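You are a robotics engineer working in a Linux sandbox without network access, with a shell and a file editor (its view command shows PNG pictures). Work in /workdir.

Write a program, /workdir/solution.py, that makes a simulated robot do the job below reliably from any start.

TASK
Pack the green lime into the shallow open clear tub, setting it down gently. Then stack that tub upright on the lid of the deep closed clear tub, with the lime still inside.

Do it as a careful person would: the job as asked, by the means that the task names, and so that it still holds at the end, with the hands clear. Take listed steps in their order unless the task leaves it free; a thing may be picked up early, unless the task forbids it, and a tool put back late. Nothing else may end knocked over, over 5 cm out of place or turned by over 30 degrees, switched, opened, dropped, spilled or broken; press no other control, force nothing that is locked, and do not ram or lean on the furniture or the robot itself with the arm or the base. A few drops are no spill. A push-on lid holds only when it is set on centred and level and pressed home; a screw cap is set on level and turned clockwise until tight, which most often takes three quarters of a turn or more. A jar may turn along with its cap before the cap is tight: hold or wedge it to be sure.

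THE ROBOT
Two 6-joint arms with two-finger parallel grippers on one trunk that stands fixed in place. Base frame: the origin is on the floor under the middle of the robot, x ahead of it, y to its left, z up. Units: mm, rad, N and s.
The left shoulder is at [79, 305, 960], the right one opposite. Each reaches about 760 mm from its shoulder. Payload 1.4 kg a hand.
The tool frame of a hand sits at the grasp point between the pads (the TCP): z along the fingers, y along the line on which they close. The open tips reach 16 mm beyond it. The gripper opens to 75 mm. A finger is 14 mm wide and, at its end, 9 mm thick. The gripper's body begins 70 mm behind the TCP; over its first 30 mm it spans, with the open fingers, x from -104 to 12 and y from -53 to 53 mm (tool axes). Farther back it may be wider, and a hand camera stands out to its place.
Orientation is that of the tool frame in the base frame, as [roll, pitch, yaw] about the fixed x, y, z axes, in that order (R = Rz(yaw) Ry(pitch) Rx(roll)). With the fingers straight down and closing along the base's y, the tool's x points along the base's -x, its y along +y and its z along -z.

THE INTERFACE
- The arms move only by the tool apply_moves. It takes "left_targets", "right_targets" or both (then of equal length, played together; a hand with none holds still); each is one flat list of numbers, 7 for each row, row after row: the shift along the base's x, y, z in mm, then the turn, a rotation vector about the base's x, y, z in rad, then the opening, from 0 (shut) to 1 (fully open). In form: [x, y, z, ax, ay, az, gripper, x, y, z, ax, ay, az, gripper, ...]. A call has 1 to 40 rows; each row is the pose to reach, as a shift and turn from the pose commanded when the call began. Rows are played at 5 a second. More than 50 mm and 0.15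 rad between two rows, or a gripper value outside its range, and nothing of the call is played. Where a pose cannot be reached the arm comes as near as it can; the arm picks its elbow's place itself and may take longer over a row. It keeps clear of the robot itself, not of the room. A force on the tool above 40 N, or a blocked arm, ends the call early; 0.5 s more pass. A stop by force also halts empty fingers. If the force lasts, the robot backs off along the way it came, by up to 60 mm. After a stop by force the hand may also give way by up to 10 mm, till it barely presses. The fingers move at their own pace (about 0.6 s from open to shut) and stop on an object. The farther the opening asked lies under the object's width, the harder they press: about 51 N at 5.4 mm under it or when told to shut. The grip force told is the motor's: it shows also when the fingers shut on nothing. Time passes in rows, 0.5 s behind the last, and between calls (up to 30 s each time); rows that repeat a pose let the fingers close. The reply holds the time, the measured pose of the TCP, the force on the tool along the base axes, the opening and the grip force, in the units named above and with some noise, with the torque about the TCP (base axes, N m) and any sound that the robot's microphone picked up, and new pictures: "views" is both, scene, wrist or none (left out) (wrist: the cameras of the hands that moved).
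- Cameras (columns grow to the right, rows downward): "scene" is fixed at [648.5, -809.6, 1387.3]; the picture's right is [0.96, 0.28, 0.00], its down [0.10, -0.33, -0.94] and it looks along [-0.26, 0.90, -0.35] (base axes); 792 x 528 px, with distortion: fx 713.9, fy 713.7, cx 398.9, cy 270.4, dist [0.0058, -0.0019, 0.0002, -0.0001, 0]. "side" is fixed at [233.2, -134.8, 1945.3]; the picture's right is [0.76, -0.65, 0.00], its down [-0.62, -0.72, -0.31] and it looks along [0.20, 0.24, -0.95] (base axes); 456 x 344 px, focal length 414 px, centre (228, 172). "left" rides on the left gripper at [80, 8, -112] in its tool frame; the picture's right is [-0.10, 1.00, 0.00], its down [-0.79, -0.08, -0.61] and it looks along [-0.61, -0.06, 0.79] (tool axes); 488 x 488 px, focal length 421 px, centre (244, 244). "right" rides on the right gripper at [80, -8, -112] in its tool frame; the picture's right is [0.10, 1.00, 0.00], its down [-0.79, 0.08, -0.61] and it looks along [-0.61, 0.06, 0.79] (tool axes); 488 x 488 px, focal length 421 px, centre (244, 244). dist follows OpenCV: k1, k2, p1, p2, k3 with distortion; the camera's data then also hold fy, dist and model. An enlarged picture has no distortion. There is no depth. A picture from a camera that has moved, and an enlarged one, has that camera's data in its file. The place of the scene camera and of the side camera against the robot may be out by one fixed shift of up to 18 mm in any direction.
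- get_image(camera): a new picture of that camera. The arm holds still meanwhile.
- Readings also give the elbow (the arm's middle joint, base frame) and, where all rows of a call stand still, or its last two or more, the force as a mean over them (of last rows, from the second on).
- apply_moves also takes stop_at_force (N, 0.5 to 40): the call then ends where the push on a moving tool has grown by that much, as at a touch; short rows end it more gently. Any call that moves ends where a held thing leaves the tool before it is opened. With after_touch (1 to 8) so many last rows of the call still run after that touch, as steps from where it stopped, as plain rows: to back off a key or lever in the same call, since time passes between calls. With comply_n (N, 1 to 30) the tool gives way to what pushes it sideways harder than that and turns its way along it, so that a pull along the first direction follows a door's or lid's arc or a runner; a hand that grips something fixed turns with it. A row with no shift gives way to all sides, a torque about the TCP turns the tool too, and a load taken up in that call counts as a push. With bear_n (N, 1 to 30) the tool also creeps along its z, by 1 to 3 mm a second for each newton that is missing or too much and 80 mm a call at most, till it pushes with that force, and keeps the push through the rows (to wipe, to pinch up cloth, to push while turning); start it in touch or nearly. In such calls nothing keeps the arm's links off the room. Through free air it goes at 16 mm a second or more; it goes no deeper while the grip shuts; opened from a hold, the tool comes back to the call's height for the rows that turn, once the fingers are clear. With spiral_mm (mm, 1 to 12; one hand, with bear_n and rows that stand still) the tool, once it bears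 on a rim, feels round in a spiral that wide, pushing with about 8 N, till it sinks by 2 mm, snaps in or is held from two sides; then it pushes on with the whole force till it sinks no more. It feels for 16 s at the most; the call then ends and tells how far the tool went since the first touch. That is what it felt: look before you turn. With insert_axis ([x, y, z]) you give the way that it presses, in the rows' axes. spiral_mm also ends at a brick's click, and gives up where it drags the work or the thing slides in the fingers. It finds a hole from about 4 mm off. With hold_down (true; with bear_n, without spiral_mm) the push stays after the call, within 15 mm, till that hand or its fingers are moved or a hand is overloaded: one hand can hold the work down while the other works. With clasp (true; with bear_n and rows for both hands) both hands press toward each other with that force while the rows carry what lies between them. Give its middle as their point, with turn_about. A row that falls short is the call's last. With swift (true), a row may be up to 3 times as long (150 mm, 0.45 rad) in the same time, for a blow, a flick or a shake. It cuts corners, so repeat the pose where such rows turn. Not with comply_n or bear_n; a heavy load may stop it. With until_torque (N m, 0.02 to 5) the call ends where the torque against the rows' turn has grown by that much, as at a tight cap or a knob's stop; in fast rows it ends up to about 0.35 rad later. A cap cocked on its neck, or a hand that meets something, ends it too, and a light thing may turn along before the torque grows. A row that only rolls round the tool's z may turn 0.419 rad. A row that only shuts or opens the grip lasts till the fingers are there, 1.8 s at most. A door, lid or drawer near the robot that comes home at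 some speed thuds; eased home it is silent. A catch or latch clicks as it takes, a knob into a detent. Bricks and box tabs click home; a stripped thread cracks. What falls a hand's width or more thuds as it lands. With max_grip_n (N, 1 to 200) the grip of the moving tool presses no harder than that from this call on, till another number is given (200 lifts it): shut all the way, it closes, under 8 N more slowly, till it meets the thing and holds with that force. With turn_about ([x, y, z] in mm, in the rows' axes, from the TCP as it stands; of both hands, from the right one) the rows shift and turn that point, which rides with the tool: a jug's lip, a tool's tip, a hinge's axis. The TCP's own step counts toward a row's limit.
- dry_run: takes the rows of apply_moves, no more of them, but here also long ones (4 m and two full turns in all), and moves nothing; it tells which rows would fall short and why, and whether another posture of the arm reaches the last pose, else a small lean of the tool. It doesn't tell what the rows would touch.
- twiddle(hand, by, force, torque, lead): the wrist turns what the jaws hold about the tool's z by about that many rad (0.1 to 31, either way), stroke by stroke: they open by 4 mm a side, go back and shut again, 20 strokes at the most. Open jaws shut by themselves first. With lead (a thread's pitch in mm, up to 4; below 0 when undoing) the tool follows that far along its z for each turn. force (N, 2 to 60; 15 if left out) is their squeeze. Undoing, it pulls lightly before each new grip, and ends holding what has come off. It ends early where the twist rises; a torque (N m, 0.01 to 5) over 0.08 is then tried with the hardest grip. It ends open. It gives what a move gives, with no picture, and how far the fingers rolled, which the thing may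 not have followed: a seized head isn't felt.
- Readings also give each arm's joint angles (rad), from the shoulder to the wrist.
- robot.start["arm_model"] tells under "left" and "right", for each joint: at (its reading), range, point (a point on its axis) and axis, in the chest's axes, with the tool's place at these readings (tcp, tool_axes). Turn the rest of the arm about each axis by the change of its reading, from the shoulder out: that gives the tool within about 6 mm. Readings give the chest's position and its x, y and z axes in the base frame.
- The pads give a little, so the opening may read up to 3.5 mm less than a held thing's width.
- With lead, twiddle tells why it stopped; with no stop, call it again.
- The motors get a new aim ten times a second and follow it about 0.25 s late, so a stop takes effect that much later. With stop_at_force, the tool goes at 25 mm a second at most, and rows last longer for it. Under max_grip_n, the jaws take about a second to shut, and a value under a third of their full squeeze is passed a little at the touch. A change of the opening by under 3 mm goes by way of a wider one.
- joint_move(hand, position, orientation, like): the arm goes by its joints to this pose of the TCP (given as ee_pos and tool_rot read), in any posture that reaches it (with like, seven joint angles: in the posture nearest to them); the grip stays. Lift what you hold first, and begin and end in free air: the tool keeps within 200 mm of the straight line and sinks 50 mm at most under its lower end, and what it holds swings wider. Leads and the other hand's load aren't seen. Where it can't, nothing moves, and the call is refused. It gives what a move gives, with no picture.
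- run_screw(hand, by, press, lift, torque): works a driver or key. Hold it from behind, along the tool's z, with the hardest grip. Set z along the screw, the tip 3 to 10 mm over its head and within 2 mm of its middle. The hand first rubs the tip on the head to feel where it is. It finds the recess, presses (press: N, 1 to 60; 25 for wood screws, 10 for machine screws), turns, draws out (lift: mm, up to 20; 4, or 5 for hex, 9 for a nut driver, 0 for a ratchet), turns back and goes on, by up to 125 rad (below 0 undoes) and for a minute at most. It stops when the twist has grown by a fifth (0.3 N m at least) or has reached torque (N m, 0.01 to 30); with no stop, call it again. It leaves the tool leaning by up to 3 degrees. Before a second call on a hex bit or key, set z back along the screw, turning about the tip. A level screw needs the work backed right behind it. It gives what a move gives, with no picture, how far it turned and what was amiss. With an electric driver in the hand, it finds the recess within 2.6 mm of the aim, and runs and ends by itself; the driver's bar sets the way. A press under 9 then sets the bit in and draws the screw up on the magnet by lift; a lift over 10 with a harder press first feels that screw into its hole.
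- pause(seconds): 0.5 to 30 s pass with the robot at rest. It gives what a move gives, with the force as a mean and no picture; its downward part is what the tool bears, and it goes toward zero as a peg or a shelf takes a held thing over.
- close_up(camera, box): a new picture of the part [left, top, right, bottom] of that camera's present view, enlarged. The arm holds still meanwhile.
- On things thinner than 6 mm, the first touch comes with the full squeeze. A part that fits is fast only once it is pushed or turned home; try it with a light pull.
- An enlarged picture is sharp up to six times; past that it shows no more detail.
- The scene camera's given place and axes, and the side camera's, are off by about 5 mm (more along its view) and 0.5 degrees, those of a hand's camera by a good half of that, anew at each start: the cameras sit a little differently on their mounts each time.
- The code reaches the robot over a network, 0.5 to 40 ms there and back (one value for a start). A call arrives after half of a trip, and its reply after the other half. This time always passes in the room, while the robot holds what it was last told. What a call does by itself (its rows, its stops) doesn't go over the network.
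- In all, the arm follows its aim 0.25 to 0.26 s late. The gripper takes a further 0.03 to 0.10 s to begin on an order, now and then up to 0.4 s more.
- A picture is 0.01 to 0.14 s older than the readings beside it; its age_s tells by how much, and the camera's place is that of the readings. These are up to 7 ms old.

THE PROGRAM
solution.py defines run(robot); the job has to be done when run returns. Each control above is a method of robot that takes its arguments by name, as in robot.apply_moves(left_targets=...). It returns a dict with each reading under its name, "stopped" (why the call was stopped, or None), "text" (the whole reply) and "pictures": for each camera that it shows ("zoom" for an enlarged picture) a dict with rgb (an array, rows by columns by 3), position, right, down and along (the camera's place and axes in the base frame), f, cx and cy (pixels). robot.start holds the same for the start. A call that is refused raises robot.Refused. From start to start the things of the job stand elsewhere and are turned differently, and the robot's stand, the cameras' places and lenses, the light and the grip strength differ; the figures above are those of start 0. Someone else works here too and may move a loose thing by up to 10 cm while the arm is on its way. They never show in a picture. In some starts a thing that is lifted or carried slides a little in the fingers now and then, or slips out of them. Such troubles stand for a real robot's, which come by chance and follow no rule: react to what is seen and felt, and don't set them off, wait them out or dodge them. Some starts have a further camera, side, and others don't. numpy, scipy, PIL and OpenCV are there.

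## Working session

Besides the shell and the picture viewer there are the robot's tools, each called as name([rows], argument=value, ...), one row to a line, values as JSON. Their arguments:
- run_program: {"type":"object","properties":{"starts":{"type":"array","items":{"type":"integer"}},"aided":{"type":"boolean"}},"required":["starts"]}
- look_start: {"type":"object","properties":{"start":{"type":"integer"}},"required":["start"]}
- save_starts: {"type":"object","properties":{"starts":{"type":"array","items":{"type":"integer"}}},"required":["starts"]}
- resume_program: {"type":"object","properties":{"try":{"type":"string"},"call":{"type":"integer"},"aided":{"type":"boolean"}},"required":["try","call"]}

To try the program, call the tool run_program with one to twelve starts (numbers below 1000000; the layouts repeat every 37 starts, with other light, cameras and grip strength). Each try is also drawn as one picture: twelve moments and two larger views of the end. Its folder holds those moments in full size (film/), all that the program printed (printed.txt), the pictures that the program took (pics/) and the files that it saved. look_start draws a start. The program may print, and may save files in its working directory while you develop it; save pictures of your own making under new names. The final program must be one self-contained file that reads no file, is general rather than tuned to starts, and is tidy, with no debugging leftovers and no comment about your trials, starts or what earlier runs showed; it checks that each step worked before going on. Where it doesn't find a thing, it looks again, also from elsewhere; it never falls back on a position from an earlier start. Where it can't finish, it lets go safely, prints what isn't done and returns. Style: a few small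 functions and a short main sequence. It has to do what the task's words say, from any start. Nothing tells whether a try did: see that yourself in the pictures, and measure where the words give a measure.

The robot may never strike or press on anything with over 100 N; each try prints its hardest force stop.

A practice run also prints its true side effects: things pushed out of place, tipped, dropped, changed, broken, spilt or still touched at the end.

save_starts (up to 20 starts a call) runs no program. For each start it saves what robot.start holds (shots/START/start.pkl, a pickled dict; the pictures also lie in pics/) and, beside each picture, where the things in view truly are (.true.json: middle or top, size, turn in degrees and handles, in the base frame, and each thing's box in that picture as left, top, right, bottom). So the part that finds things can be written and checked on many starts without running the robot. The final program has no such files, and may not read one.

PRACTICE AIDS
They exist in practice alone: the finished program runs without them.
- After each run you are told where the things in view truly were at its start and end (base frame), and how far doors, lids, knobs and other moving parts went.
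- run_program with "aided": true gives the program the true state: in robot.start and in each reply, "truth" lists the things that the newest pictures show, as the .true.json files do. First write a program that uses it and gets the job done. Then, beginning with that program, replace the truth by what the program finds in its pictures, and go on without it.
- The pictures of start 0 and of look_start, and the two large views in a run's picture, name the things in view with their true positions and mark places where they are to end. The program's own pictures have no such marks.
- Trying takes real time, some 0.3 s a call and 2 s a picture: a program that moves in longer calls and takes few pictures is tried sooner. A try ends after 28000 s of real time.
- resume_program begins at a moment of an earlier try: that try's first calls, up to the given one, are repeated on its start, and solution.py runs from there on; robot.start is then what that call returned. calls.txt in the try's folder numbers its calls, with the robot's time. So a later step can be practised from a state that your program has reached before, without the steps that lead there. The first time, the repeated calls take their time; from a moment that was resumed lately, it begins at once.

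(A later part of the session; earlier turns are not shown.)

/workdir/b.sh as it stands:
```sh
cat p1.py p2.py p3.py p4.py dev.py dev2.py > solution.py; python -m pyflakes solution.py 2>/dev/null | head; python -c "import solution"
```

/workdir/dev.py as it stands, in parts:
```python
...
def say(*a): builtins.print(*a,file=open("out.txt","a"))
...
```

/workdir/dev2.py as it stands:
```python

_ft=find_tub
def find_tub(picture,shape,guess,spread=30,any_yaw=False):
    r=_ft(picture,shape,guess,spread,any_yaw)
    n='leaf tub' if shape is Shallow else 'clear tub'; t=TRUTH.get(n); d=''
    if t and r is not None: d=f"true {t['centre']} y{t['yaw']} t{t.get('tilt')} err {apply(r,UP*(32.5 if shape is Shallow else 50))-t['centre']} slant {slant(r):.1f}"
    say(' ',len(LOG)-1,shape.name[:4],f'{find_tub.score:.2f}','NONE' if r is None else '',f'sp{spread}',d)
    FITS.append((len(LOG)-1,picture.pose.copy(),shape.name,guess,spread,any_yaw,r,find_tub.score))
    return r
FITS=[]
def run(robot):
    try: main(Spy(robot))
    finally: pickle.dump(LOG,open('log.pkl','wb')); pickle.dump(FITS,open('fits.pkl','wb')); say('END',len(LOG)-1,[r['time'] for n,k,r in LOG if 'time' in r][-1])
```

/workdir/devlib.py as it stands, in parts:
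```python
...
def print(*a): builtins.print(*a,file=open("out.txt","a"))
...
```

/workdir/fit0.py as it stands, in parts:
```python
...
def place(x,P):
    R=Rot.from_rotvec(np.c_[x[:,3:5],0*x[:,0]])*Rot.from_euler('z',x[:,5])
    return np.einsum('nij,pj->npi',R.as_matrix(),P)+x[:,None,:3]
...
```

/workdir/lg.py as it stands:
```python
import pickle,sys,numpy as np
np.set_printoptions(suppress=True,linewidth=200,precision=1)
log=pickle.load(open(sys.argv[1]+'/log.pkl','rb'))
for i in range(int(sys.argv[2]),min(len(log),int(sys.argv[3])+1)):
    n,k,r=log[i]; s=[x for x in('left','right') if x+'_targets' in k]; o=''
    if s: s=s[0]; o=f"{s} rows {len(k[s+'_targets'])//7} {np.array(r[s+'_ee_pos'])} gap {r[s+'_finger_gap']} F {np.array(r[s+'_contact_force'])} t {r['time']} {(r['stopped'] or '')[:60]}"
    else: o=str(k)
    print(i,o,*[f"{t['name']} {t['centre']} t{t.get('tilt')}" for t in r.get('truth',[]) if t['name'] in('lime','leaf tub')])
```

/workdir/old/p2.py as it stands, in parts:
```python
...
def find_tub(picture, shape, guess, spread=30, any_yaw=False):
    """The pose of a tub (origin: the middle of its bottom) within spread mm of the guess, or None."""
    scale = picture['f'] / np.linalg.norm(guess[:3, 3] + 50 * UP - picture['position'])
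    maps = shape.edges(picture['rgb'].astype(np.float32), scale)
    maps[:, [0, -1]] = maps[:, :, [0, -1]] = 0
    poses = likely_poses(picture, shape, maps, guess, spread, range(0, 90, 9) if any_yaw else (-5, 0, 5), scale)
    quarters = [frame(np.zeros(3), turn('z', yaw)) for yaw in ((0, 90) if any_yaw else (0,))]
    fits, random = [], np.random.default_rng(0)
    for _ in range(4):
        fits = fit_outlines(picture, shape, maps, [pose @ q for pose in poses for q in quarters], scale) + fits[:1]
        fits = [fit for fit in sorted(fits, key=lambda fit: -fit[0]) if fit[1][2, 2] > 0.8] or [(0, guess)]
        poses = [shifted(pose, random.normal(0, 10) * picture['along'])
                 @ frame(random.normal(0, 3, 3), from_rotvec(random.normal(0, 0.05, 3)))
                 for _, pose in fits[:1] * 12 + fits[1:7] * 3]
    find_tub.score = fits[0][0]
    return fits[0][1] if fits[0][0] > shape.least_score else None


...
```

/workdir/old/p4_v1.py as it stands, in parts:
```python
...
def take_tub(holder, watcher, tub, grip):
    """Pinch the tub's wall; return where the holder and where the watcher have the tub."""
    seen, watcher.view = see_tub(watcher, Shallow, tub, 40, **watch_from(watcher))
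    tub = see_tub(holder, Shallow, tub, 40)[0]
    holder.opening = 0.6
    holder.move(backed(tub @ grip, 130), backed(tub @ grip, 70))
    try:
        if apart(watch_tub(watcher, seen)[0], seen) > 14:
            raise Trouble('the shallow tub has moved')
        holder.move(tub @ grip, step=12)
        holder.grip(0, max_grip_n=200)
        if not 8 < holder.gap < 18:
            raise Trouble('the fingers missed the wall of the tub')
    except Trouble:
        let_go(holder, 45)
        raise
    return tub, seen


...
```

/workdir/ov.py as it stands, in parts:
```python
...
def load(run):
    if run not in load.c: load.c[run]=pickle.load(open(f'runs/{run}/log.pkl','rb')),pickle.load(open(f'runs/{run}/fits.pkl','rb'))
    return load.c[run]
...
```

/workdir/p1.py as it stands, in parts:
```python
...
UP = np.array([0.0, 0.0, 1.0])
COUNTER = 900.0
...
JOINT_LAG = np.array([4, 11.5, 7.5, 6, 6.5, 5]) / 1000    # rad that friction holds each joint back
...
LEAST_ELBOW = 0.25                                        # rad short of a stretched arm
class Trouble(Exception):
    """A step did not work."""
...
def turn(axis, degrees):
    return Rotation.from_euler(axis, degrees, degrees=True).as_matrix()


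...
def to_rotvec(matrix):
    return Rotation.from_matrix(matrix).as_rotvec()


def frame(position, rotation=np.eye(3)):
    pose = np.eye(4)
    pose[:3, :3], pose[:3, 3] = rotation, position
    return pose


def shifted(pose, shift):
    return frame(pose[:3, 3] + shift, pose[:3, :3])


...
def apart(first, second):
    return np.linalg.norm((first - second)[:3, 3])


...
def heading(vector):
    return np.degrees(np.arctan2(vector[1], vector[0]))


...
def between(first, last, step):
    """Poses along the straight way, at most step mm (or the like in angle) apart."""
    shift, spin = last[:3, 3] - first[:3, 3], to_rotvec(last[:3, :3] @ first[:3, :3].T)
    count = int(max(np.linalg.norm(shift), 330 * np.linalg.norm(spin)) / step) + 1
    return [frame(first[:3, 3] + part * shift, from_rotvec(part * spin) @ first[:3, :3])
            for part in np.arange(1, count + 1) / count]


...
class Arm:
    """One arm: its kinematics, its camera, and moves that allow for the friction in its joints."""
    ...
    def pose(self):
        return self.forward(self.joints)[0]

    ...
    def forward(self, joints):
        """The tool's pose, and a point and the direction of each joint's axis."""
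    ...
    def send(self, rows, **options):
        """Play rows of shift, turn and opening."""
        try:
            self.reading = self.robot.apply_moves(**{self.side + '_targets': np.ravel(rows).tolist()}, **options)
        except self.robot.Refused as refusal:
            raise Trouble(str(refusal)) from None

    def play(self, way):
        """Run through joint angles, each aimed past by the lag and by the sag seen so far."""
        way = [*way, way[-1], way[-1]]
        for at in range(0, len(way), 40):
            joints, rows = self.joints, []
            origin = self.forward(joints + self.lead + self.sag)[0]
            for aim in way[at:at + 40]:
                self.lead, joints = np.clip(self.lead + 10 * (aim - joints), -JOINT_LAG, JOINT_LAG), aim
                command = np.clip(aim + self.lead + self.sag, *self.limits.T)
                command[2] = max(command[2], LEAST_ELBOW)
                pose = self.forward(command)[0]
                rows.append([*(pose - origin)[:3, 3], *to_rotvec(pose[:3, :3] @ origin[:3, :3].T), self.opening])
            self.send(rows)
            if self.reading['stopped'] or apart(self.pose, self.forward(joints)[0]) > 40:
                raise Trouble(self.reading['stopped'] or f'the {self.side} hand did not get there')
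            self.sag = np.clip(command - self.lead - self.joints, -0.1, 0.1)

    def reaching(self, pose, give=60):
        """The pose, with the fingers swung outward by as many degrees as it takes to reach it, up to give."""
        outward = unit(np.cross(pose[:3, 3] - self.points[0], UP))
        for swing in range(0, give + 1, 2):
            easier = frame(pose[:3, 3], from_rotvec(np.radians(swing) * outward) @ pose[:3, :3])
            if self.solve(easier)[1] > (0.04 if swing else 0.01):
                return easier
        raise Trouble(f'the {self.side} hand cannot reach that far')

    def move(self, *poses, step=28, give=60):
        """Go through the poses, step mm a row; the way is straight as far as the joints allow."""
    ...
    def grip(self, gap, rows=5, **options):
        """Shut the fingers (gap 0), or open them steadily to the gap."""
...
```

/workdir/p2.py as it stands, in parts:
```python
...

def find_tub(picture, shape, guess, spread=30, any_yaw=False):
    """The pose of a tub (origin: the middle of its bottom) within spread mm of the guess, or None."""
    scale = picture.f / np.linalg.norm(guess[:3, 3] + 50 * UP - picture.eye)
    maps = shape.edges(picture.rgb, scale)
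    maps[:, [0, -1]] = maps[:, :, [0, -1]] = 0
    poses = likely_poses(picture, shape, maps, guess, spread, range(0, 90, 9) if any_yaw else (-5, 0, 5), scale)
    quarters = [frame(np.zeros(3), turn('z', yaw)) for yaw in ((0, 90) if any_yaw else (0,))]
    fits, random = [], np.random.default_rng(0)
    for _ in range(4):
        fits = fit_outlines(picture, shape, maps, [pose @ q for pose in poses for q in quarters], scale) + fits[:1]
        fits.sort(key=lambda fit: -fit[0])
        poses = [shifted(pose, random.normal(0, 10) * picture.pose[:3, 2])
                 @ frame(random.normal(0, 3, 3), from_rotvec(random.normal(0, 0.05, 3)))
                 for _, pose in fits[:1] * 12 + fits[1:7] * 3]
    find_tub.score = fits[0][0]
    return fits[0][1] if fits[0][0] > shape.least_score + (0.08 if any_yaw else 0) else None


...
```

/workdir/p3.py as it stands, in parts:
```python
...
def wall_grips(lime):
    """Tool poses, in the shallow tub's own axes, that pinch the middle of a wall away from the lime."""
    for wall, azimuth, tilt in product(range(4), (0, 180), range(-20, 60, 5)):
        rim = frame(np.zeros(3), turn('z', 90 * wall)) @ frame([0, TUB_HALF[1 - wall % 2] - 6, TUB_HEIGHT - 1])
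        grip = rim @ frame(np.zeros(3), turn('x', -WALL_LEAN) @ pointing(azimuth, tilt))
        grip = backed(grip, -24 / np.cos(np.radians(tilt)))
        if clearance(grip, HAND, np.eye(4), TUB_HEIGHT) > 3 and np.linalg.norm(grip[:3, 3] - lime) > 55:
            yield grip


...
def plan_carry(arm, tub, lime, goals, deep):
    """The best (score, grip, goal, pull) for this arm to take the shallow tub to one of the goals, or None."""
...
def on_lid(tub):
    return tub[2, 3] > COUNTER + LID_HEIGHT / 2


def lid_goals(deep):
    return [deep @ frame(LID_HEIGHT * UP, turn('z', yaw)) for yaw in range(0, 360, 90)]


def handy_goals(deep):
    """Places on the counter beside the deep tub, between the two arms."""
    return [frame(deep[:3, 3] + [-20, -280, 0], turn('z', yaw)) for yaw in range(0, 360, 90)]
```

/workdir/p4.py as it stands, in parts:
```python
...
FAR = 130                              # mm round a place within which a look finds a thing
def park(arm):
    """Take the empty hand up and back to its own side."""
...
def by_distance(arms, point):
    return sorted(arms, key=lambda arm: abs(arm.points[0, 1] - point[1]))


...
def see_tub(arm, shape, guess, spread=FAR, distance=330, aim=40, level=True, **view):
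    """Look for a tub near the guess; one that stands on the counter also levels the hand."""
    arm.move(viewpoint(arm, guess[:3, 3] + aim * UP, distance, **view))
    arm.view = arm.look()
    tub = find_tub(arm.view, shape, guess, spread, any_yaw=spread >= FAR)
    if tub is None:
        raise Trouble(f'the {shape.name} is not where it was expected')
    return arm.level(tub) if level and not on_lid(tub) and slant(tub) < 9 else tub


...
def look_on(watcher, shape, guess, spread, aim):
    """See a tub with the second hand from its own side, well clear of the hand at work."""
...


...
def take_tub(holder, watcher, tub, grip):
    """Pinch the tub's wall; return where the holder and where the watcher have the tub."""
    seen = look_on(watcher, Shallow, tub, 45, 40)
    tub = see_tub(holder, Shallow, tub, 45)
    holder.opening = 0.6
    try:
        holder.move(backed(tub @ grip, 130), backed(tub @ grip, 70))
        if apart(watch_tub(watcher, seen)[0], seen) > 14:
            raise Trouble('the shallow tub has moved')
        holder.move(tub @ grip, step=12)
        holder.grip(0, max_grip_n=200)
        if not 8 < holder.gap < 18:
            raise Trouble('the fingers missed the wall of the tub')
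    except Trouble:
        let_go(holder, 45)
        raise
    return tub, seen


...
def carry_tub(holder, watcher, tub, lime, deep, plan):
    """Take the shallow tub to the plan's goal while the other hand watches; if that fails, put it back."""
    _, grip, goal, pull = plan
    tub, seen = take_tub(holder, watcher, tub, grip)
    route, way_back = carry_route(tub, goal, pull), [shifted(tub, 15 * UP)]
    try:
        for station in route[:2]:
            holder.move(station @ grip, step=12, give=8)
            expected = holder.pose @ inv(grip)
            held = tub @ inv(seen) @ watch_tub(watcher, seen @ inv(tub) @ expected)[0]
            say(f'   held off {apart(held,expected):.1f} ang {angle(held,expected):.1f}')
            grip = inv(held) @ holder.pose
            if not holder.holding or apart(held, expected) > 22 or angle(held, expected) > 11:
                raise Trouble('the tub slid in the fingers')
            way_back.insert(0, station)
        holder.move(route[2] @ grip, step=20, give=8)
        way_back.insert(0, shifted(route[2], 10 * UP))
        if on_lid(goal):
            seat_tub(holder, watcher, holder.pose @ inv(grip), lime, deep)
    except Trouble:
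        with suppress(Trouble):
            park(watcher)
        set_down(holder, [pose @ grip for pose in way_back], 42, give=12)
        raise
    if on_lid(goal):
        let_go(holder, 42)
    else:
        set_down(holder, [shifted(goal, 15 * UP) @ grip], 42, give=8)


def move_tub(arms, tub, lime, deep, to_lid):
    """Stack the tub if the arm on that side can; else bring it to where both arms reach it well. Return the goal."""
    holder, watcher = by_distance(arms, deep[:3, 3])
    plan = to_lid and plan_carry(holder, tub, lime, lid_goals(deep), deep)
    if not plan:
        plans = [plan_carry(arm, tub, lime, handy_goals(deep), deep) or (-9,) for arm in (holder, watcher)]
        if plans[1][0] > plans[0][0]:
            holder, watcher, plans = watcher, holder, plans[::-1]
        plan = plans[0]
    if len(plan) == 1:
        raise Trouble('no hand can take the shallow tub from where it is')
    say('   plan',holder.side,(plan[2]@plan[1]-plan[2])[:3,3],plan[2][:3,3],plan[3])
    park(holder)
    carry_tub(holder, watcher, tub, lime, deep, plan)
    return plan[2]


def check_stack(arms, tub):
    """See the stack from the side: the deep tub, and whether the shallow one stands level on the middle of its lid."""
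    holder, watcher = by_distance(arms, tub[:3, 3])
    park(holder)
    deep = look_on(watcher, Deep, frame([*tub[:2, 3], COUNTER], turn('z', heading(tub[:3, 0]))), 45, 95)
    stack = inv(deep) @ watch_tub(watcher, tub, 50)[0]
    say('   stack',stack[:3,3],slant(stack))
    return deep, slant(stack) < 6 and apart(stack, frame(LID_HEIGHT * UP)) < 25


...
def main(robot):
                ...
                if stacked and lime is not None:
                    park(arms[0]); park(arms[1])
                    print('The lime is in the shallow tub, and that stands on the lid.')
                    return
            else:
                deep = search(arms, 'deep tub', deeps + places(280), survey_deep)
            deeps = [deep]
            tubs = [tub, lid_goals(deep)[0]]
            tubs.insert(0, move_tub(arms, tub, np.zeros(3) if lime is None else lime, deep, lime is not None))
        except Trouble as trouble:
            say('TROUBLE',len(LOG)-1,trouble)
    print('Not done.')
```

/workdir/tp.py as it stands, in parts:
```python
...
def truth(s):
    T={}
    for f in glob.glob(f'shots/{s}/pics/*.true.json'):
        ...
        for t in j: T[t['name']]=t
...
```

```bash
cd /workdir; python - <<'E'
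s=open('p2.py').read()
s=s.replace('''def find_tub(picture, shape, guess, spread=30, any_yaw=False):
    """The pose of a tub (origin: the middle of its bottom) within spread mm of the guess, or None."""
''','''def find_tub(picture, shape, guess, spread):
    """The pose of a tub (origin: the middle of its bottom) within spread mm of the guess, or None."""
    any_yaw, least_score = spread > 40, shape.least_score + (0.08 if spread > 60 else 0)
''').replace("shape.least_score + (0.08 if any_yaw else 0) else None","least_score else None")
open('p2.py','w').write(s)
s=open('p4.py').read()
s=s.replace("find_tub(arm.view, shape, guess, spread, any_yaw=spread >= FAR)","find_tub(arm.view, shape, guess, spread)")
s=s.replace("look_on(watcher, Shallow, tub, 45, 40)","look_on(watcher, Shallow, tub, 40, 40)").replace("see_tub(holder, Shallow, tub, 45)","see_tub(holder, Shallow, tub, 40)")
s=s.replace("frame([*tub[:2, 3], COUNTER], turn('z', heading(tub[:3, 0]))), 45, 95)","frame([*tub[:2, 3], COUNTER]), 50, 95)")
open('p4.py','w').write(s)
s=open('dev2.py').read()
s=s.replace("spread=30,any_yaw=False):","spread):").replace("guess,spread,any_yaw)\n","guess,spread)\n").replace("spread,any_yaw,r","spread,None,r")
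open('dev2.py','w').write(s)
E
sh b.sh; cat dev2.py | head -5
```

```text
_ft=find_tub
def find_tub(picture,shape,guess,spread):
    r=_ft(picture,shape,guess,spread)
    n='leaf tub' if shape is Shallow else 'clear tub'; t=TRUTH.get(n); d=''
```

run_program(starts=[5,9,22,11], aided=true)

```text
start 5: the program ran to its end; ended at 260 s after 93 calls; force stops 0; side effects: none; picture: runs/022_start5/film.png
truly, at the start (base frame, mm): lime middle [615.0, -263.0, 923.0], turned -111.0 degrees; leaf tub middle [482.0, -53.0, 932.0], turned 24.0 degrees; tub lid middle [540.0, 230.0, 1006.0], turned -90.0 degrees; clear tub middle [540.0, 230.0, 950.0], turned -90.0 degrees; baking drawer middle [577.0, 522.0, 731.0], slid to 0.0 (shut 0.0, open 380.0); chicory leaf middle [583.0, 570.0, 906.0], turned -88.0 degrees; hard cheese middle [716.0, -252.0, 918.0], turned -75.0 degrees; cloth drawer middle [577.0, -12.0, 731.0], slid to 0.0 (shut 0.0, open 380.0)
truly, at the end (base frame, mm): lime middle [540.0, 208.0, 1042.0], turned -124.0 degrees; leaf tub middle [538.0, 233.0, 1047.0], turned -1.0 degrees; tub lid middle [540.0, 230.0, 1006.0], turned -90.0 degrees; clear tub middle [540.0, 230.0, 950.0], turned -90.0 degrees; chicory leaf middle [503.0, 570.0, 907.0], turned -88.0 degrees; chicory leaf middle [583.0, 570.0, 906.0], turned -88.0 degrees
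truly, parts that move: baking drawer slides from 0 (shut) to 380 (open) mm: 0 at the start, 0 to 0 on the way, 0 at the end; cloth drawer slides from 0 (shut) to 380 (open) mm: 0 at the start, 0 to 0 on the way, 0 at the end; dial turns from 0 (shut) to 355 (open) degrees: 0 at the start, 0 to 0 on the way, 0 at the end
The lime is in the shallow tub, and that stands on the lid.

start 9: the program ran to its end; ended at 288 s after 98 calls; force stops 0; side effects: none; picture: runs/022_start9/film.png
truly, at the start (base frame, mm): lime middle [669.0, -288.0, 923.0], turned -126.0 degrees; leaf tub middle [522.0, 22.0, 932.0], turned -174.0 degrees; tub lid middle [590.0, 230.0, 1006.0], turned -90.0 degrees; clear tub middle [590.0, 230.0, 950.0], turned -90.0 degrees; chicory leaf middle [553.0, 570.0, 907.0], turned -88.0 degrees; baking drawer middle [627.0, 522.0, 731.0], slid to 0.0 (shut 0.0, open 380.0); chicory leaf middle [633.0, 570.0, 906.0], turned -88.0 degrees
truly, at the end (base frame, mm): lime middle [581.0, 227.0, 1042.0], turned -99.0 degrees; leaf tub middle [590.0, 229.0, 1047.0], turned 180.0 degrees; tub lid middle [590.0, 230.0, 1006.0], turned -90.0 degrees; clear tub middle [590.0, 230.0, 950.0], turned -90.0 degrees; chicory leaf middle [553.0, 570.0, 907.0], turned -88.0 degrees
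truly, parts that move: baking drawer slides from 0 (shut) to 380 (open) mm: 0 at the start, 0 to 0 on the way, 0 at the end; dial turns from 0 (shut) to 355 (open) degrees: 0 at the start, 0 to 0 on the way, 0 at the end; cloth drawer slides from 0 (shut) to 380 (open) mm: 0 at the start, 0 to 0 on the way, 0 at the end
The lime is in the shallow tub, and that stands on the lid.

start 22: the program ran to its end; ended at 768 s after 274 calls; force stops 0; side effects: none; picture: runs/022_start22/film.png
truly, at the start (base frame, mm): lime middle [489.0, -253.0, 923.0], turned 150.0 degrees; leaf tub middle [500.0, 85.0, 932.0], turned 156.0 degrees; tub lid middle [540.0, 330.0, 1006.0], turned -90.0 degrees; clear tub middle [540.0, 330.0, 950.0], turned -90.0 degrees; cloth drawer middle [577.0, 88.0, 731.0], slid to 0.0 (shut 0.0, open 380.0); chicory leaf middle [503.0, 670.0, 907.0], turned -88.0 degrees; sponge middle [715.0, -420.0, 916.0]; hard cheese middle [716.0, -152.0, 918.0], turned -75.0 degrees; baking drawer middle [577.0, 622.0, 731.0], slid to 0.0 (shut 0.0, open 380.0)
truly, at the end (base frame, mm): lime middle [538.0, 85.0, 927.0], turned -137.0 degrees; leaf tub middle [525.0, 51.0, 932.0], turned -180.0 degrees; tub lid middle [540.0, 330.0, 1006.0], turned -90.0 degrees; clear tub middle [540.0, 330.0, 950.0], turned -90.0 degrees; cloth drawer middle [577.0, 88.0, 731.0], slid to 0.0 (shut 0.0, open 380.0); dial middle [750.0, -30.0, 948.0], turned to 0.0 degrees (shut 0.0, open 355.0); kitchen timer middle [750.0, -30.0, 917.0], turned -90.0 degrees; hard cheese middle [716.0, -152.0, 918.0], turned -75.0 degrees
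truly, parts that move: cloth drawer slides from 0 (shut) to 380 (open) mm: 0 at the start, 0 to 0 on the way, 0 at the end; baking drawer slides from 0 (shut) to 380 (open) mm: 0 at the start, 0 to 0 on the way, 0 at the end; dial turns from 0 (shut) to 355 (open) degrees: 0 at the start, 0 to 0 on the way, 0 at the end
Not done.

start 11: the program ran to its end; ended at 195 s after 68 calls; force stops 0; side effects: none; picture: runs/022_start11/film.png
truly, at the start (base frame, mm): lime middle [488.0, -403.0, 923.0], turned -170.0 degrees; leaf tub middle [496.0, -121.0, 932.0], turned 146.0 degrees; tub lid middle [540.0, 280.0, 1006.0], turned -90.0 degrees; clear tub middle [540.0, 280.0, 950.0], turned -90.0 degrees; chicory leaf middle [503.0, 620.0, 907.0], turned -88.0 degrees; cloth drawer middle [577.0, 38.0, 731.0], slid to 0.0 (shut 0.0, open 380.0); baking drawer middle [577.0, 572.0, 731.0], slid to 0.0 (shut 0.0, open 380.0); low dariole mould middle [674.0, -718.0, 922.0], turned -90.0 degrees; steel kitchen scale middle [533.0, -911.0, 910.0], turned -70.0 degrees; chicory leaf middle [583.0, 620.0, 906.0], turned -88.0 degrees; sponge middle [715.0, -470.0, 916.0]
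truly, at the end (base frame, mm): lime middle [538.0, 280.0, 1042.0], turned -106.0 degrees; leaf tub middle [539.0, 272.0, 1047.0], turned 180.0 degrees; tub lid middle [540.0, 280.0, 1006.0], turned -90.0 degrees; clear tub middle [540.0, 280.0, 950.0], turned -90.0 degrees; chicory leaf middle [503.0, 620.0, 907.0], turned -88.0 degrees
truly, parts that move: cloth drawer slides from 0 (shut) to 380 (open) mm: 0 at the start, 0 to 0 on the way, 0 at the end; baking drawer slides from 0 (shut) to 380 (open) mm: 0 at the start, 0 to 0 on the way, 0 at the end; dial turns from 0 (shut) to 355 (open) degrees: 0 at the start, 0 to 0 on the way, 0 at the end
The lime is in the shallow tub, and that stands on the lid.
```

```bash
cd /workdir; cut -c1-150 runs/022_start22/out.txt | grep -v "^  [0-9]* shal.*sp\(15\|40\)" | head -90
```

```text
  4 shal 0.57  sp130 true [500.0, 85.0, 932.0] y156.0 t0 err [-1.4  0.6 -0.6] slant 3.8
round [497.7  97.7 900. ] 2.091309789151873e-06 None
  17 shal 0.50  sp130 true [500.0, 85.0, 932.0] y156.0 t0 err [ 0.9 11.   1.9] slant 0.4
   put lag -2.3
  26 shal 0.68  sp130 true [499.0, 87.0, 932.0] y156.0 t0 err [-2.4  1.2 -2.4] slant 0.8
round [498.7  87.  900. ] 2.1900583802360337e-05 [-2. -7. 27.]
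  28 deep 0.50  sp130 true [540.0, 330.0, 950.0] y-90.0 t0 err [-1.5  1.5 -0.3] slant 0.8
  30 deep 0.54  sp130 true [540.0, 330.0, 950.0] y-90.0 t0 err [-0.5 -1.9  0.8] slant 0.9
   plan right [ 20.1 -68.4  40.9] [517.6  46.4 900. ] (0, 0)
  36 shal 0.56  sp30 true [499.0, 87.0, 932.0] y156.0 t0 err [1.5 2.  1.4] slant 0.1
  40 shal 0.51  sp30 true [497.0, 91.0, 953.0] y156.0 t3 err [1.1 1.7 0.7] slant 3.3
   held off 8.8 ang 0.5
  42 shal 0.51  sp30 true [497.0, 88.0, 961.0] y157.0 t1 err [1.7 1.8 0.6] slant 0.9
   held off 2.8 ang 0.5
  51 shal 0.71  sp130 true [534.0, 50.0, 932.0] y177.0 t0 err [-4.2 14.4  0.4] slant 0.1
round [530.3  64.5 900. ] 1.4787793334710982e-06 [ -8. -32.  27.]
  54 deep 0.51  sp130 true [540.0, 330.0, 950.0] y-90.0 t0 err [-3.7 -1.2 -3.1] slant 0.1
  56 deep 0.47  sp130 true [540.0, 330.0, 950.0] y-90.0 t0 err [-1.8 -0.5 -2. ] slant 0.5
   plan left [-75.4  -6.4  40.9] [517.1  48.4 900. ] (0, 0)
  63 shal 0.72  sp30 true [534.0, 50.0, 932.0] y177.0 t0 err [-7.9 12.1  0.6] slant 0.1
  67 shal 0.63  sp30 true [522.0, 51.0, 951.0] y177.0 t3 err [-7.6 11.   0.3] slant 3.3
   held off 4.0 ang 0.3
  69 shal 0.64  sp30 true [533.0, 49.0, 966.0] y176.0 t0 err [-8.  11.3  0.6] slant 0.5
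   held off 3.8 ang 0.5
  80 shal 0.69  sp130 true [529.0, 48.0, 932.0] y-179.0 t0 err [ 1.1 18.3  8.3] slant 1.5
round [526.5  62.8 900. ] 0.00018654123823064834 [ -8. -31.  27.]
  83 deep 0.51  sp130 true [540.0, 330.0, 950.0] y-90.0 t0 err [-2.6 -0.  -0.9] slant 0.3
  85 deep 0.54  sp130 true [540.0, 330.0, 950.0] y-90.0 t0 err [-2.  -1.7 -1.1] slant 0.5
   plan left [-75.4  -8.7  40.9] [517.4  46.9 900. ] (0, 0)
  92 shal 0.74  sp30 true [529.0, 48.0, 932.0] y-179.0 t0 err [-8.2 12.1  0.6] slant 0.0
  96 shal 0.66  sp30 true [523.0, 49.0, 937.0] y-179.0 t3 err [-7.8 11.  -0.6] slant 3.2
   held off 20.6 ang 1.1
  98 shal 0.70  sp30 true [527.0, 50.0, 961.0] y-179.0 t1 err [-8.5 11.1 -0.4] slant 1.5
   held off 1.9 ang 0.4
  108 shal 0.70  sp130 true [521.0, 45.0, 932.0] y-180.0 t0 err [ 1.9 17.1  9.2] slant 1.7
round [518.6  58.6 900. ] 0.000257199930892878 [ -8. -32.  27.]
  111 deep 0.51  sp130 true [540.0, 330.0, 950.0] y-90.0 t0 err [-1.6  0.4 -2. ] slant 0.4
  113 deep 0.54  sp130 true [540.0, 330.0, 950.0] y-90.0 t0 err [-1.7 -0.4 -1.3] slant 0.6
   plan left [-75.4  -8.7  40.9] [516.9  48.7 900. ] (0, 0)
  120 shal 0.74  sp30 true [521.0, 45.0, 932.0] y-180.0 t0 err [-6.6 10.7  0.5] slant 0.0
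  124 shal 0.59  sp30 true [510.0, 50.0, 952.0] y-180.0 t3 err [-6.9 10.2  0. ] slant 3.4
   held off 4.3 ang 0.7
  126 shal 0.65  sp30 true [521.0, 44.0, 969.0] y-180.0 t0 err [-7.5 10.1  0.3] slant 0.3
   held off 1.3 ang 0.1
  136 shal 0.69  sp130 true [521.0, 48.0, 932.0] y-180.0 t0 err [ 1.7 16.1  8.8] slant 1.5
round [518.6  61.4 900. ] 0.0001721703939931847 [ -8. -32.  27.]
  139 deep 0.51  sp130 true [540.0, 330.0, 950.0] y-90.0 t0 err [-1.9  1.2 -1.3] slant 0.4
  141 deep 0.55  sp130 true [540.0, 330.0, 950.0] y-90.0 t0 err [-2.1 -0.8  0. ] slant 0.6
   plan left [-75.4  -8.7  40.9] [517.3  47.7 900. ] (0, 0)
  148 shal 0.73  sp30 true [521.0, 48.0, 932.0] y-180.0 t0 err [-7.5 10.8  0.6] slant 0.0
  152 shal 0.63  sp30 true [509.0, 47.0, 949.0] y180.0 t4 err [-6.8 10.2  0.7] slant 3.7
   held off 5.3 ang 0.7
  154 shal 0.65  sp30 true [520.0, 48.0, 967.0] y-180.0 t1 err [-7.1 10.4 -0.1] slant 0.5
   held off 2.6 ang 0.3
  164 shal 0.70  sp130 true [525.0, 50.0, 932.0] y-179.0 t0 err [ 1.7 16.5  7.7] slant 1.4
round [522.7  64.4 900. ] 0.00013262652937226052 [ -6. -32.  27.]
  167 deep 0.51  sp130 true [540.0, 330.0, 950.0] y-90.0 t0 err [-1.8  2.2 -2. ] slant 0.6
  169 deep 0.54  sp130 true [540.0, 330.0, 950.0] y-90.0 t0 err [-1.2 -0.  -1. ] slant 0.7
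   plan left [-75.4  -8.7  40.9] [517.   48.9 900. ] (0, 0)
  176 shal 0.76  sp30 true [525.0, 50.0, 932.0] y-179.0 t0 err [-6.6 10.7  0.6] slant 0.1
  180 shal 0.61  sp30 true [516.0, 50.0, 953.0] y-179.0 t3 err [-6.7 10.4  0.3] slant 2.6
   held off 2.0 ang 0.2
  182 shal 0.66  sp30 true [523.0, 47.0, 964.0] y-179.0 t3 err [-5.7 10.7 -0.3] slant 3.3
   held off 8.2 ang 3.5
  193 shal 0.69  sp130 true [527.0, 47.0, 932.0] y-179.0 t0 err [ 2.3 15.9  7.9] slant 1.5
round [525.3  60.2 900. ] 0.00016220351159115342 [ -6. -31.  27.]
  196 deep 0.51  sp130 true [540.0, 330.0, 950.0] y-90.0 t0 err [-2.4  1.2 -2.5] slant 0.2
  198 deep 0.54  sp130 true [540.0, 330.0, 950.0] y-90.0 t0 err [-2.1 -0.2 -1.5] slant 0.7
   plan left [-75.4  -8.7  40.9] [518.4  47.9 900. ] (0, 0)
  205 shal 0.74  sp30 true [527.0, 47.0, 932.0] y-179.0 t0 err [-7.2 10.2  0.6] slant 0.1
  209 shal 0.62  sp30 true [517.0, 46.0, 954.0] y-180.0 t3 err [-7.7 10.3  0.2] slant 3.3
   held off 4.4 ang 0.6
  211 shal 0.66  sp30 true [526.0, 45.0, 966.0] y-179.0 t0 err [-7.7 10.1 -0.2] slant 0.5
   held off 1.9 ang 0.3
  221 shal 0.69  sp130 true [524.0, 49.0, 932.0] y-180.0 t0 err [ 2.2 17.5 10.1] slant 1.7
round [521.7  63.3 900. ] 0.00025122425549575946 [ -6. -32.  27.]
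  224 deep 0.50  sp130 true [540.0, 330.0, 950.0] y-90.0 t0 err [-3.1  1.2 -3.3] slant 0.3
  226 deep 0.54  sp130 true [540.0, 330.0, 950.0] y-90.0 t0 err [-1.4  0.3 -0.3] slant 0.5
   plan left [-75.4  -8.7  40.9] [517.8  48.9 900. ] (0, 0)
  233 shal 0.74  sp30 true [524.0, 49.0, 932.0] y-180.0 t0 err [-6.9 11.5  0.6] slant 0.0
  237 shal 0.64  sp30 true [514.0, 48.0, 958.0] y180.0 t3 err [-7.6 10.1 -0.1] slant 2.8
   held off 4.2 ang 0.7
  239 shal 0.65  sp30 true [524.0, 50.0, 964.0] y-180.0 t1 err [-7.9 11.   0.5] slant 0.6
   held off 2.0 ang 0.4
  249 shal 0.69  sp130 true [521.0, 48.0, 932.0] y-180.0 t0 err [ 2.4 16.1  8.2] slant 1.5
round [519.2  61.6 900. ] 0.0001695595321248258 [ -5. -31.  27.]
  252 deep 0.50  sp130 true [540.0, 330.0, 950.0] y-90.0 t0 err [-2.2  2.1 -2.2] slant 0.3
  254 deep 0.54  sp130 true [540.0, 330.0, 950.0] y-90.0 t0 err [-1.9  0.1 -0.2] slant 0.5
   plan left [-75.4  -8.7  40.9] [517.   49.3 900. ] (0, 0)
  261 shal 0.74  sp30 true [521.0, 48.0, 932.0] y-180.0 t0 err [-5.5 10.3  0.8] slant 0.1
```

```bash
cd /workdir; for s in 5 9 11; do echo == $s; cut -c1-130 runs/022_start$s/out.txt | grep -v "^  [0-9]* shal" | grep -v "deep.*sp15"; done
```

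```text
== 5
round [482.4 -55.8 900. ] 6.037091348628668e-06 None
   put lag -2.8
round [482.  -52.9 900. ] 0.0 [ 1.  0. 27.]
  29 deep 0.49  sp130 true [540.0, 230.0, 950.0] y-90.0 t0 err [  1.8   6.8 -16.4] slant 1.7
  31 deep 0.46  sp130 true [540.0, 230.0, 950.0] y-90.0 t0 err [ 8.1  6.9 -2.5] slant 2.5
   plan left [28.6 68.4 40.9] [ 543.3  231.  1015. ] (0, 0)
   held off 4.0 ang 0.5
   # 43 stopped in row 13 (left hand): the held thing left the tool; the commanded pose is now the []
TROUBLE 46 stopped in row 13 (left hand): the held thing left the tool; the commanded pose is now the measured one
round [483.5 -41.9 900. ] 4.7228424528491065e-05 [  1. -28.  27.]
  52 deep 0.51  sp130 true [540.0, 230.0, 950.0] y-90.0 t0 err [ 5.2  1.  -7.8] slant 1.5
  54 deep 0.49  sp130 true [540.0, 230.0, 950.0] y-90.0 t0 err [ 6.2  0.3 -0.8] slant 1.2
   plan left [28.4 68.5 40.9] [ 542.9  231.8 1015. ] (0, 0)
   held off 4.7 ang 0.8
   held off 0.8 ang 0.2
  70 deep 0.51  sp130 true [540.0, 230.0, 950.0] y-90.0 t0 err [-0.2 -3.2  5.5] slant 0.3
   seat along -13.8 across 4.5 gap 35.3 ang 5.7 lime [  1. -25.  27.] seen True
   seat along 2.5 across 2.1 gap 14.7 ang 1.1 lime [  3. -25.  27.] seen True
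   seat along -0.4 across 3.2 gap -5.6 ang 1.2 lime [  3. -26.  27.] seen True
   seat along -1.4 across -2.4 gap 1.8 ang 1.5 lime [  2. -26.  27.] seen True
   seat along 0.4 across 0.9 gap -4.5 ang 1.7 lime [  2. -26.  27.] seen True
round [ 546.7  236.8 1005.6] 1.895495335610811 [  0. -26.  27.]
  90 deep 0.50  sp50 true [540.0, 230.0, 950.0] y-90.0 t0 err [ 2.9 -5.7 -0.9] slant 1.2
   stack [  6.2   0.6 111.8] 1.4393137444680084
END 93 259.5
== 9
round [530.   16.3 900. ] 5.399738656763834e-06 None
   put lag 2.1
round [530.9  18.  900. ] 4.646599830433068e-05 [ 4.  4. 27.]
  27 deep 0.48  sp130 true [590.0, 230.0, 950.0] y-90.0 t0 err [ -2.1  -1.6 -14.8] slant 2.4
  29 deep 0.54  sp130 true [590.0, 230.0, 950.0] y-90.0 t0 err [-1.9 -0.8 -6.2] slant 3.0
   plan left [-75.4 -13.9  40.9] [565.8 -59.7 900. ] (0, 0)
   held off 9.4 ang 1.0
   held off 2.1 ang 0.3
round [580.2 -57.1 900. ] 0.000122949333900951 [-10.  -5.  27.]
  55 deep 0.50  sp130 true [590.0, 230.0, 950.0] y-90.0 t0 err [ 4.9 -1.  -1. ] slant 2.5
  57 deep 0.55  sp130 true [590.0, 230.0, 950.0] y-90.0 t0 err [ 3.6 -6.3 -1.5] slant 2.9
   plan left [30.3 67.6 40.9] [ 585.3  225.  1015. ] (-30, 0)
   held off 2.8 ang 0.7
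   held off 1.1 ang 0.3
  73 deep 0.54  sp130 true [590.0, 230.0, 950.0] y-90.0 t0 err [ 9.  -2.4 10.2] slant 1.4
   seat along -3.5 across -1.7 gap 47.3 ang 2.9 lime [-8. -3. 27.] seen True
   seat along -1.3 across -1.0 gap -3.2 ang 1.3 lime [-8. -1. 27.] seen True
TROUBLE 80 row 1 steps farther than a row can; nothing moved
round [ 588.3  241.2 1017.4] 2.290933822153575 [-9. -2. 27.]
TROUBLE 85 row 1 steps farther than a row can; nothing moved
round [ 587.9  240.5 1016.4] 2.2388837151926024 [-9. -3. 27.]
  93 deep 0.42  sp50 true [590.0, 230.0, 950.0] y-90.0 t0 err [ 7.4 -5.3 -1.5] slant 0.3
   stack [ -0.6  -0.5 116. ] 1.9262523458998557
END 96 288.2
== 11
round [ 495.  -108.7  900. ] 2.699869328381916e-06 None
   put lag -1.0
round [ 493.8 -105.7  900. ] 0.0 [ 2. -4. 27.]
  29 deep 0.51  sp130 true [540.0, 280.0, 950.0] y-90.0 t0 err [ 0.3  8.  12.9] slant 2.8
  31 deep 0.46  sp130 true [540.0, 280.0, 950.0] y-90.0 t0 err [ 8.1 -7.4 15. ] slant 2.3
   plan left [31.1 67.3 40.9] [ 554.1  273.1 1015. ] (-50, 50)
   held off 5.1 ang 1.0
   held off 2.1 ang 0.2
  47 deep 0.55  sp130 true [540.0, 280.0, 950.0] y-90.0 t0 err [-7.   2.8  9.4] slant 2.3
   seat along 3.9 across -19.5 gap 34.1 ang 3.6 lime [  0. -11.  27.] seen True
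   seat along 0.1 across 2.8 gap 2.7 ang 1.1 lime [ 2. -5. 27.] seen True
   seat along -5.9 across 0.2 gap 19.3 ang 2.0 lime [ 2. -6. 27.] seen True
   seat along -3.1 across -0.7 gap -3.6 ang 0.6 lime [ 2. -5. 27.] seen True
round [ 532.8  273.4 1014.8] 1.2178100521198618 [ 3. -6. 27.]
  65 deep 0.45  sp50 true [540.0, 280.0, 950.0] y-90.0 t0 err [-7.  -8.   0.7] slant 1.7
   stack [ -4.6  -1.1 110.5] 0.9910019898695596
END 68 194.7
```

```bash
cd /workdir; python lg.py runs/022_start9 74 92 | cut -c1-130; python - <<'E'
import pickle,numpy as np
np.set_printoptions(suppress=True,linewidth=200,precision=3)
log=pickle.load(open('runs/022_start9/log.pkl','rb'))
for i in range(77,92):
    n,k,r=log[i]
    s=[x for x in k if 'targets' in x]
    if s:
        a=np.array(k[s[0]]).reshape(-1,7); print(i,s,a[0],np.array(r[s[0][:-7]+'joint angles']))
E
python lg.py runs/022_start5 40 47
```

```text
74 {'camera': 'right', 'box': [0, 0, 372, 372]} lime [581.0, 231.0, 1091.0] t30 leaf tub [590.0, 234.0, 1096.0] t2
75 left rows 15 [ 623.2  291.7 1047.7] gap 12.7 F [6.2 0.6 0.8] t 201.4  lime [581.0, 227.0, 1042.0] t30 leaf tub [591.0, 229.0, 1
76 {'camera': 'right', 'box': [0, 0, 350, 350]} lime [581.0, 227.0, 1042.0] t30 leaf tub [591.0, 229.0, 1047.0] t0
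77 left rows 8 [ 624.9  289.7 1054.7] gap 41.8 F [-2.8 -0.7 -2.7] t 205.4  lime [581.0, 227.0, 1042.0] t31 leaf tub [590.0, 229.0,
78 left rows 14 [ 529.1  318.  1137.6] gap 41.8 F [ 4.1 -0.3  2.8] t 208.8  lime [581.0, 227.0, 1042.0] t31 leaf tub [590.0, 229.0
79 left rows 14 [ 296.9  336.1 1119.7] gap 74.8 F [ 1.5 -0.5  2.4] t 212.1  lime [581.0, 227.0, 1042.0] t31 leaf tub [590.0, 229.0
80 right rows 40 [ 293.6 -327.9 1150.9] gap 74.6 F [-0.3  0.8 -2.7] t 220.7  lime [581.0, 227.0, 1042.0] t31 leaf tub [590.0, 229.
81 right rows 4 [ 300.  -329.1 1113.9] gap 74.6 F [1.4 0.4 2. ] t 222.1  lime [581.0, 227.0, 1042.0] t31 leaf tub [590.0, 229.0, 1
82 left rows 20 [ 394.6  205.9 1225.1] gap 74.8 F [-1.9  2.8 -3.4] t 226.8  lime [581.0, 227.0, 1042.0] t31 leaf tub [590.0, 229.0
83 {'camera': 'left'} lime [581.0, 227.0, 1042.0] t31 leaf tub [590.0, 229.0, 1047.0] t2
84 left rows 20 [ 302.3  331.1 1101. ] gap 74.8 F [ 1.  -2.1  2.6] t 233.8  lime [581.0, 227.0, 1042.0] t31 leaf tub [590.0, 229.0
85 right rows 40 [ 497.6   13.9 1213.8] gap 74.6 F [-2.8 -2.4 -3.3] t 242.5  lime [581.0, 227.0, 1042.0] t31 leaf tub [590.0, 229.
86 right rows 40 [ 287.  -313.8 1131.2] gap 74.6 F [1.4 1.3 2.6] t 251.2  lime [581.0, 227.0, 1042.0] t31 leaf tub [590.0, 229.0, 
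87 right rows 1 [ 300.5 -330.9 1114.2] gap 74.6 F [0.6 2.3 2. ] t 251.9  lime [581.0, 227.0, 1042.0] t31 leaf tub [590.0, 229.0, 1
88 left rows 26 [ 396.3  231.3 1219.3] gap 74.8 F [-1.8  2.8 -4.8] t 257.8  lime [581.0, 227.0, 1042.0] t31 leaf tub [590.0, 229.0
89 {'camera': 'left'} lime [581.0, 227.0, 1042.0] t31 leaf tub [590.0, 229.0, 1047.0] t2
90 left rows 26 [ 304.3  332.5 1108.2] gap 74.8 F [ 1.2 -0.4  2. ] t 265.5  lime [581.0, 227.0, 1042.0] t31 leaf tub [590.0, 229.0
91 right rows 40 [ 504.9   21.2 1189.7] gap 74.6 F [-4.4 -3.9 -5.5] t 274.3  lime [581.0, 227.0, 1042.0] t31 leaf tub [590.0, 229.
92 right rows 1 [ 480.4   31.4 1187.5] gap 74.6 F [-5.2 -6.4 -7.1] t 275.0  lime [581.0, 227.0, 1042.0] t31 leaf tub [590.0, 229.0
77 ['left_targets'] [0.    0.    0.    0.    0.    0.    0.218] [-0.054  0.545  0.     1.079  0.607  1.358  0.141]
78 ['left_targets'] [-9.793  4.577  4.648 -0.009  0.012 -0.002  0.56 ] [-0.15   0.229  0.     1.18   0.833  1.276  0.091]
79 ['left_targets'] [-19.086   3.768  -1.32    0.034   0.021   0.009   1.   ] [-0.175 -0.424  0.     1.672  1.225  1.489 -0.185]
80 ['right_targets'] [ -3.38  -13.535   8.195   0.039  -0.001  -0.06    1.   ] [-0.159 -0.216  0.     1.321  1.522  1.494 -0.08 ]
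81 ['right_targets'] [  3.754  -1.24  -18.271  -0.007  -0.076   0.013   1.   ] [-0.176 -0.426  0.     1.7    1.203  1.463 -0.105]
82 ['left_targets'] [10.585 -6.295  5.742  0.065  0.011 -0.052  1.   ] [ 0.689  0.148  0.     0.962  1.48   2.334 -0.916]
84 ['left_targets'] [-8.855 11.807 -6.279 -0.089 -0.007  0.048  1.   ] [-0.166 -0.522  0.     1.85   1.065  1.452 -0.234]
85 ['right_targets'] [ 7.089  7.656  0.733 -0.039 -0.003  0.044  1.   ] [ 0.737  0.405  0.     0.834  0.911  1.679 -1.67 ]
86 ['right_targets'] [ -4.32  -16.157   6.881   0.036  -0.     -0.064   1.   ] [-0.141 -0.367  0.     1.552  1.367  1.44  -0.072]
87 ['right_targets'] [ 14.381 -19.212 -16.198  -0.055  -0.082  -0.012   1.   ] [-0.195 -0.421  0.     1.695  1.204  1.44  -0.12 ]
88 ['left_targets'] [ 6.259 -2.698  3.685  0.062  0.028 -0.037  1.   ] [ 0.623  0.133  0.     1.     1.484  2.337 -0.909]
90 ['left_targets'] [-6.558  7.859 -3.209 -0.079 -0.02   0.036  1.   ] [-0.175 -0.503  0.     1.81   1.084  1.447 -0.239]
91 ['right_targets'] [ 5.851  8.42   0.459 -0.041 -0.005  0.046  1.   ] [ 0.717  0.464  0.     0.791  0.96   1.607 -1.696]
40 left rows 5 [487.8  16.1 939.5] gap 12.5 F [-3.3  2.   0.2] t 103.5  lime [486.0, -54.0, 927.0] t0 leaf tub [485.0, -57.0, 932.0] t0
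41 left rows 5 [480.7  22.9 960.3] gap 12.5 F [ 2.1 -2.7 -2.7] t 105.0  lime [477.0, -47.0, 944.0] t4 leaf tub [476.0, -50.0, 949.0] t4
42 {'camera': 'right', 'box': [78, 0, 398, 320]} lime [477.0, -47.0, 944.0] t4 leaf tub [476.0, -50.0, 949.0] t4
43 left rows 14 [ 489.5   16.3 1097.5] gap 0.2 F [ 2.7 -2.3  3.1] t 109.0 stopped in row 13 (left hand): the held thing left the tool; lime [499.0, -65.0, 927.0] t0 leaf tub [485.0, -43.0, 932.0] t0
44 right rows 35 [ 300.2 -331.6 1122.3] gap 75.1 F [-0.1  1.5 -3.5] t 116.5  lime [499.0, -65.0, 927.0] t0 leaf tub [485.0, -43.0, 932.0] t0
45 left rows 8 [ 489.5   16.1 1096.9] gap 41.9 F [-1.5  1.8 -1.7] t 119.0  lime [499.0, -65.0, 927.0] t0 leaf tub [485.0, -43.0, 932.0] t0
46 left rows 14 [ 381.2    2.1 1178.9] gap 41.9 F [ 0.6 -0.8  0.3] t 122.4  lime [499.0, -65.0, 927.0] t0 leaf tub [485.0, -43.0, 932.0] t0
47 left rows 20 [ 303.3  336.7 1120.3] gap 75.2 F [-0.7  0.5 -2.9] t 126.9  lime [499.0, -65.0, 927.0] t0 leaf tub [485.0, -43.0, 932.0] t0
```

```bash
cd /workdir; python - <<'E'
s=open('p1.py').read()
a=s.index("    def play(self, way):"); b=s.index("    def reaching(")
s=s[:a]+'''    def play(self, way):
        """Run through joint angles, each aimed past by the lag and by the sag seen so far."""
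        poses = [self.forward(self.joints + self.lead + self.sag)[0]]
        for last, aim in zip([self.joints, *way, way[-1]], [*way, way[-1], way[-1]]):
            self.lead = np.clip(self.lead + 10 * (aim - last), -JOINT_LAG, JOINT_LAG)
            command = np.clip(aim + self.lead + self.sag, *self.limits.T)
            command[2] = max(command[2], LEAST_ELBOW)
            poses += between(poses[-1], self.forward(command)[0], 46)
        for at in range(0, len(poses) - 1, 40):
            origin, *part = poses[at:at + 41]
            self.send([(*(pose - origin)[:3, 3], *to_rotvec(pose[:3, :3] @ origin[:3, :3].T), self.opening) for pose in part])
            if self.reading['stopped'] or apart(self.pose, part[-1]) > 70:
                self.lead = self.sag = np.zeros(6)
                raise Trouble(self.reading['stopped'] or f'the {self.side} hand did not get there')
        if apart(self.pose, self.forward(way[-1])[0]) > 40:
            raise Trouble(f'the {self.side} hand did not get there')
        self.sag = np.clip(command - self.lead - self.joints, -0.1, 0.1)

'''+s[b:]
open('p1.py','w').write(s)

s=open('p4.py').read()
s=s.replace("""    try:
        for station in route[:2]:
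""","""    try:
        holder.move(shifted(tub, 14 * UP) @ grip, step=7, give=8)
        for station in route[:2]:
""")
a=s.index("def move_tub("); b=s.index("def check_stack(")
s=s[:a]+'''def move_tub(arms, tub, lime, deep):
    """Take the shallow tub onto the lid or, as a first step, to a handier place. Return where it went."""
    holder, plan = choose_carry(by_distance(arms, deep[:3, 3]), tub, lime, deep)
    say('   plan',holder.side,(plan[2]@plan[1]-plan[2])[:3,3],plan[2][:3,3],plan[3])
    park(holder)
    carry_tub(holder, next(arm for arm in arms if arm is not holder), tub, lime, deep, plan)
    return plan[2]


'''+s[b:]
s=s.replace("move_tub(arms, tub, np.zeros(3) if lime is None else lime, deep, lime is not None)","move_tub(arms, tub, lime, deep)")
open('p4.py','w').write(s)

s=open('p3.py').read()
s=s.replace("""and np.linalg.norm(grip[:3, 3] - lime) > 55:""","""and (lime is None or np.linalg.norm(grip[:3, 3] - lime) > 55):""")
a=s.index("def handy_goals(")
s=s[:a]+'''def choose_carry(arms, tub, lime, deep):
    """An arm and its plan: the first arm's to the lid if the lime is packed, else to a place from where that works."""
    plan = lime is not None and plan_carry(arms[0], tub, lime, lid_goals(deep), deep)
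    if plan:
        return arms[0], plan
    beside = [frame(deep[:3, 3] + [-20, -280 * np.sign(deep[1, 3]), 0], turn('z', yaw)) for yaw in range(0, 360, 90)]
    beside = [place for place in beside if plan_carry(arms[0], place, lime, lid_goals(deep), deep)]
    plans = [(arm, plan) for arm in arms if (plan := plan_carry(arm, tub, lime, beside, deep))]
    if not plans:
        raise Trouble('no hand can take the shallow tub from where it is')
    return max(plans, key=lambda choice: choice[1][0])
'''
open('p3.py','w').write(s)
E
sh b.sh; cat > tp3.py <<'E'
from tp import *
# robustness of planning against lime offsets
rng=np.random.default_rng(int(sys.argv[1]))
for s in range(int(sys.argv[1]),37,2):
    T=truth(s); st=pickle.load(open(f'shots/{s}/start.pkl','rb')); arms=[Arm(types.SimpleNamespace(start=st),h) for h in('left','right')]
    tub0=frame(np.r_[T['leaf tub']['centre'][:2],900],turn('z',T['leaf tub']['yaw'])); deep=frame(np.r_[T['clear tub']['centre'][:2],900],turn('z',-90))
    out=[]
    for lime in ([0,0,27],[38,0,27],[-38,0,27],[0,34,27],[0,-34,27]):
        tub=tub0; o=''
        for k in range(3):
            try: a,p=choose_carry(arms,tub,np.array(lime,float),deep)
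            except Trouble: o+='X'; break
            o+=a.side[0]
            if on_lid(p[2]): break
            tub=p[2]
        out.append(o)
    print(s,tub0[:2,3],deep[:2,3],out,flush=True)
E
(time python tp3.py 0 > /tmp/a0) 2>&1 | grep real & python tp3.py 1 > /tmp/a1; wait; sort -n /tmp/a0 /tmp/a1
```

```text
Still running in the background as job /tmp/bash_jobs.1000/7eeb23fbbb55 (pid 5023).
```

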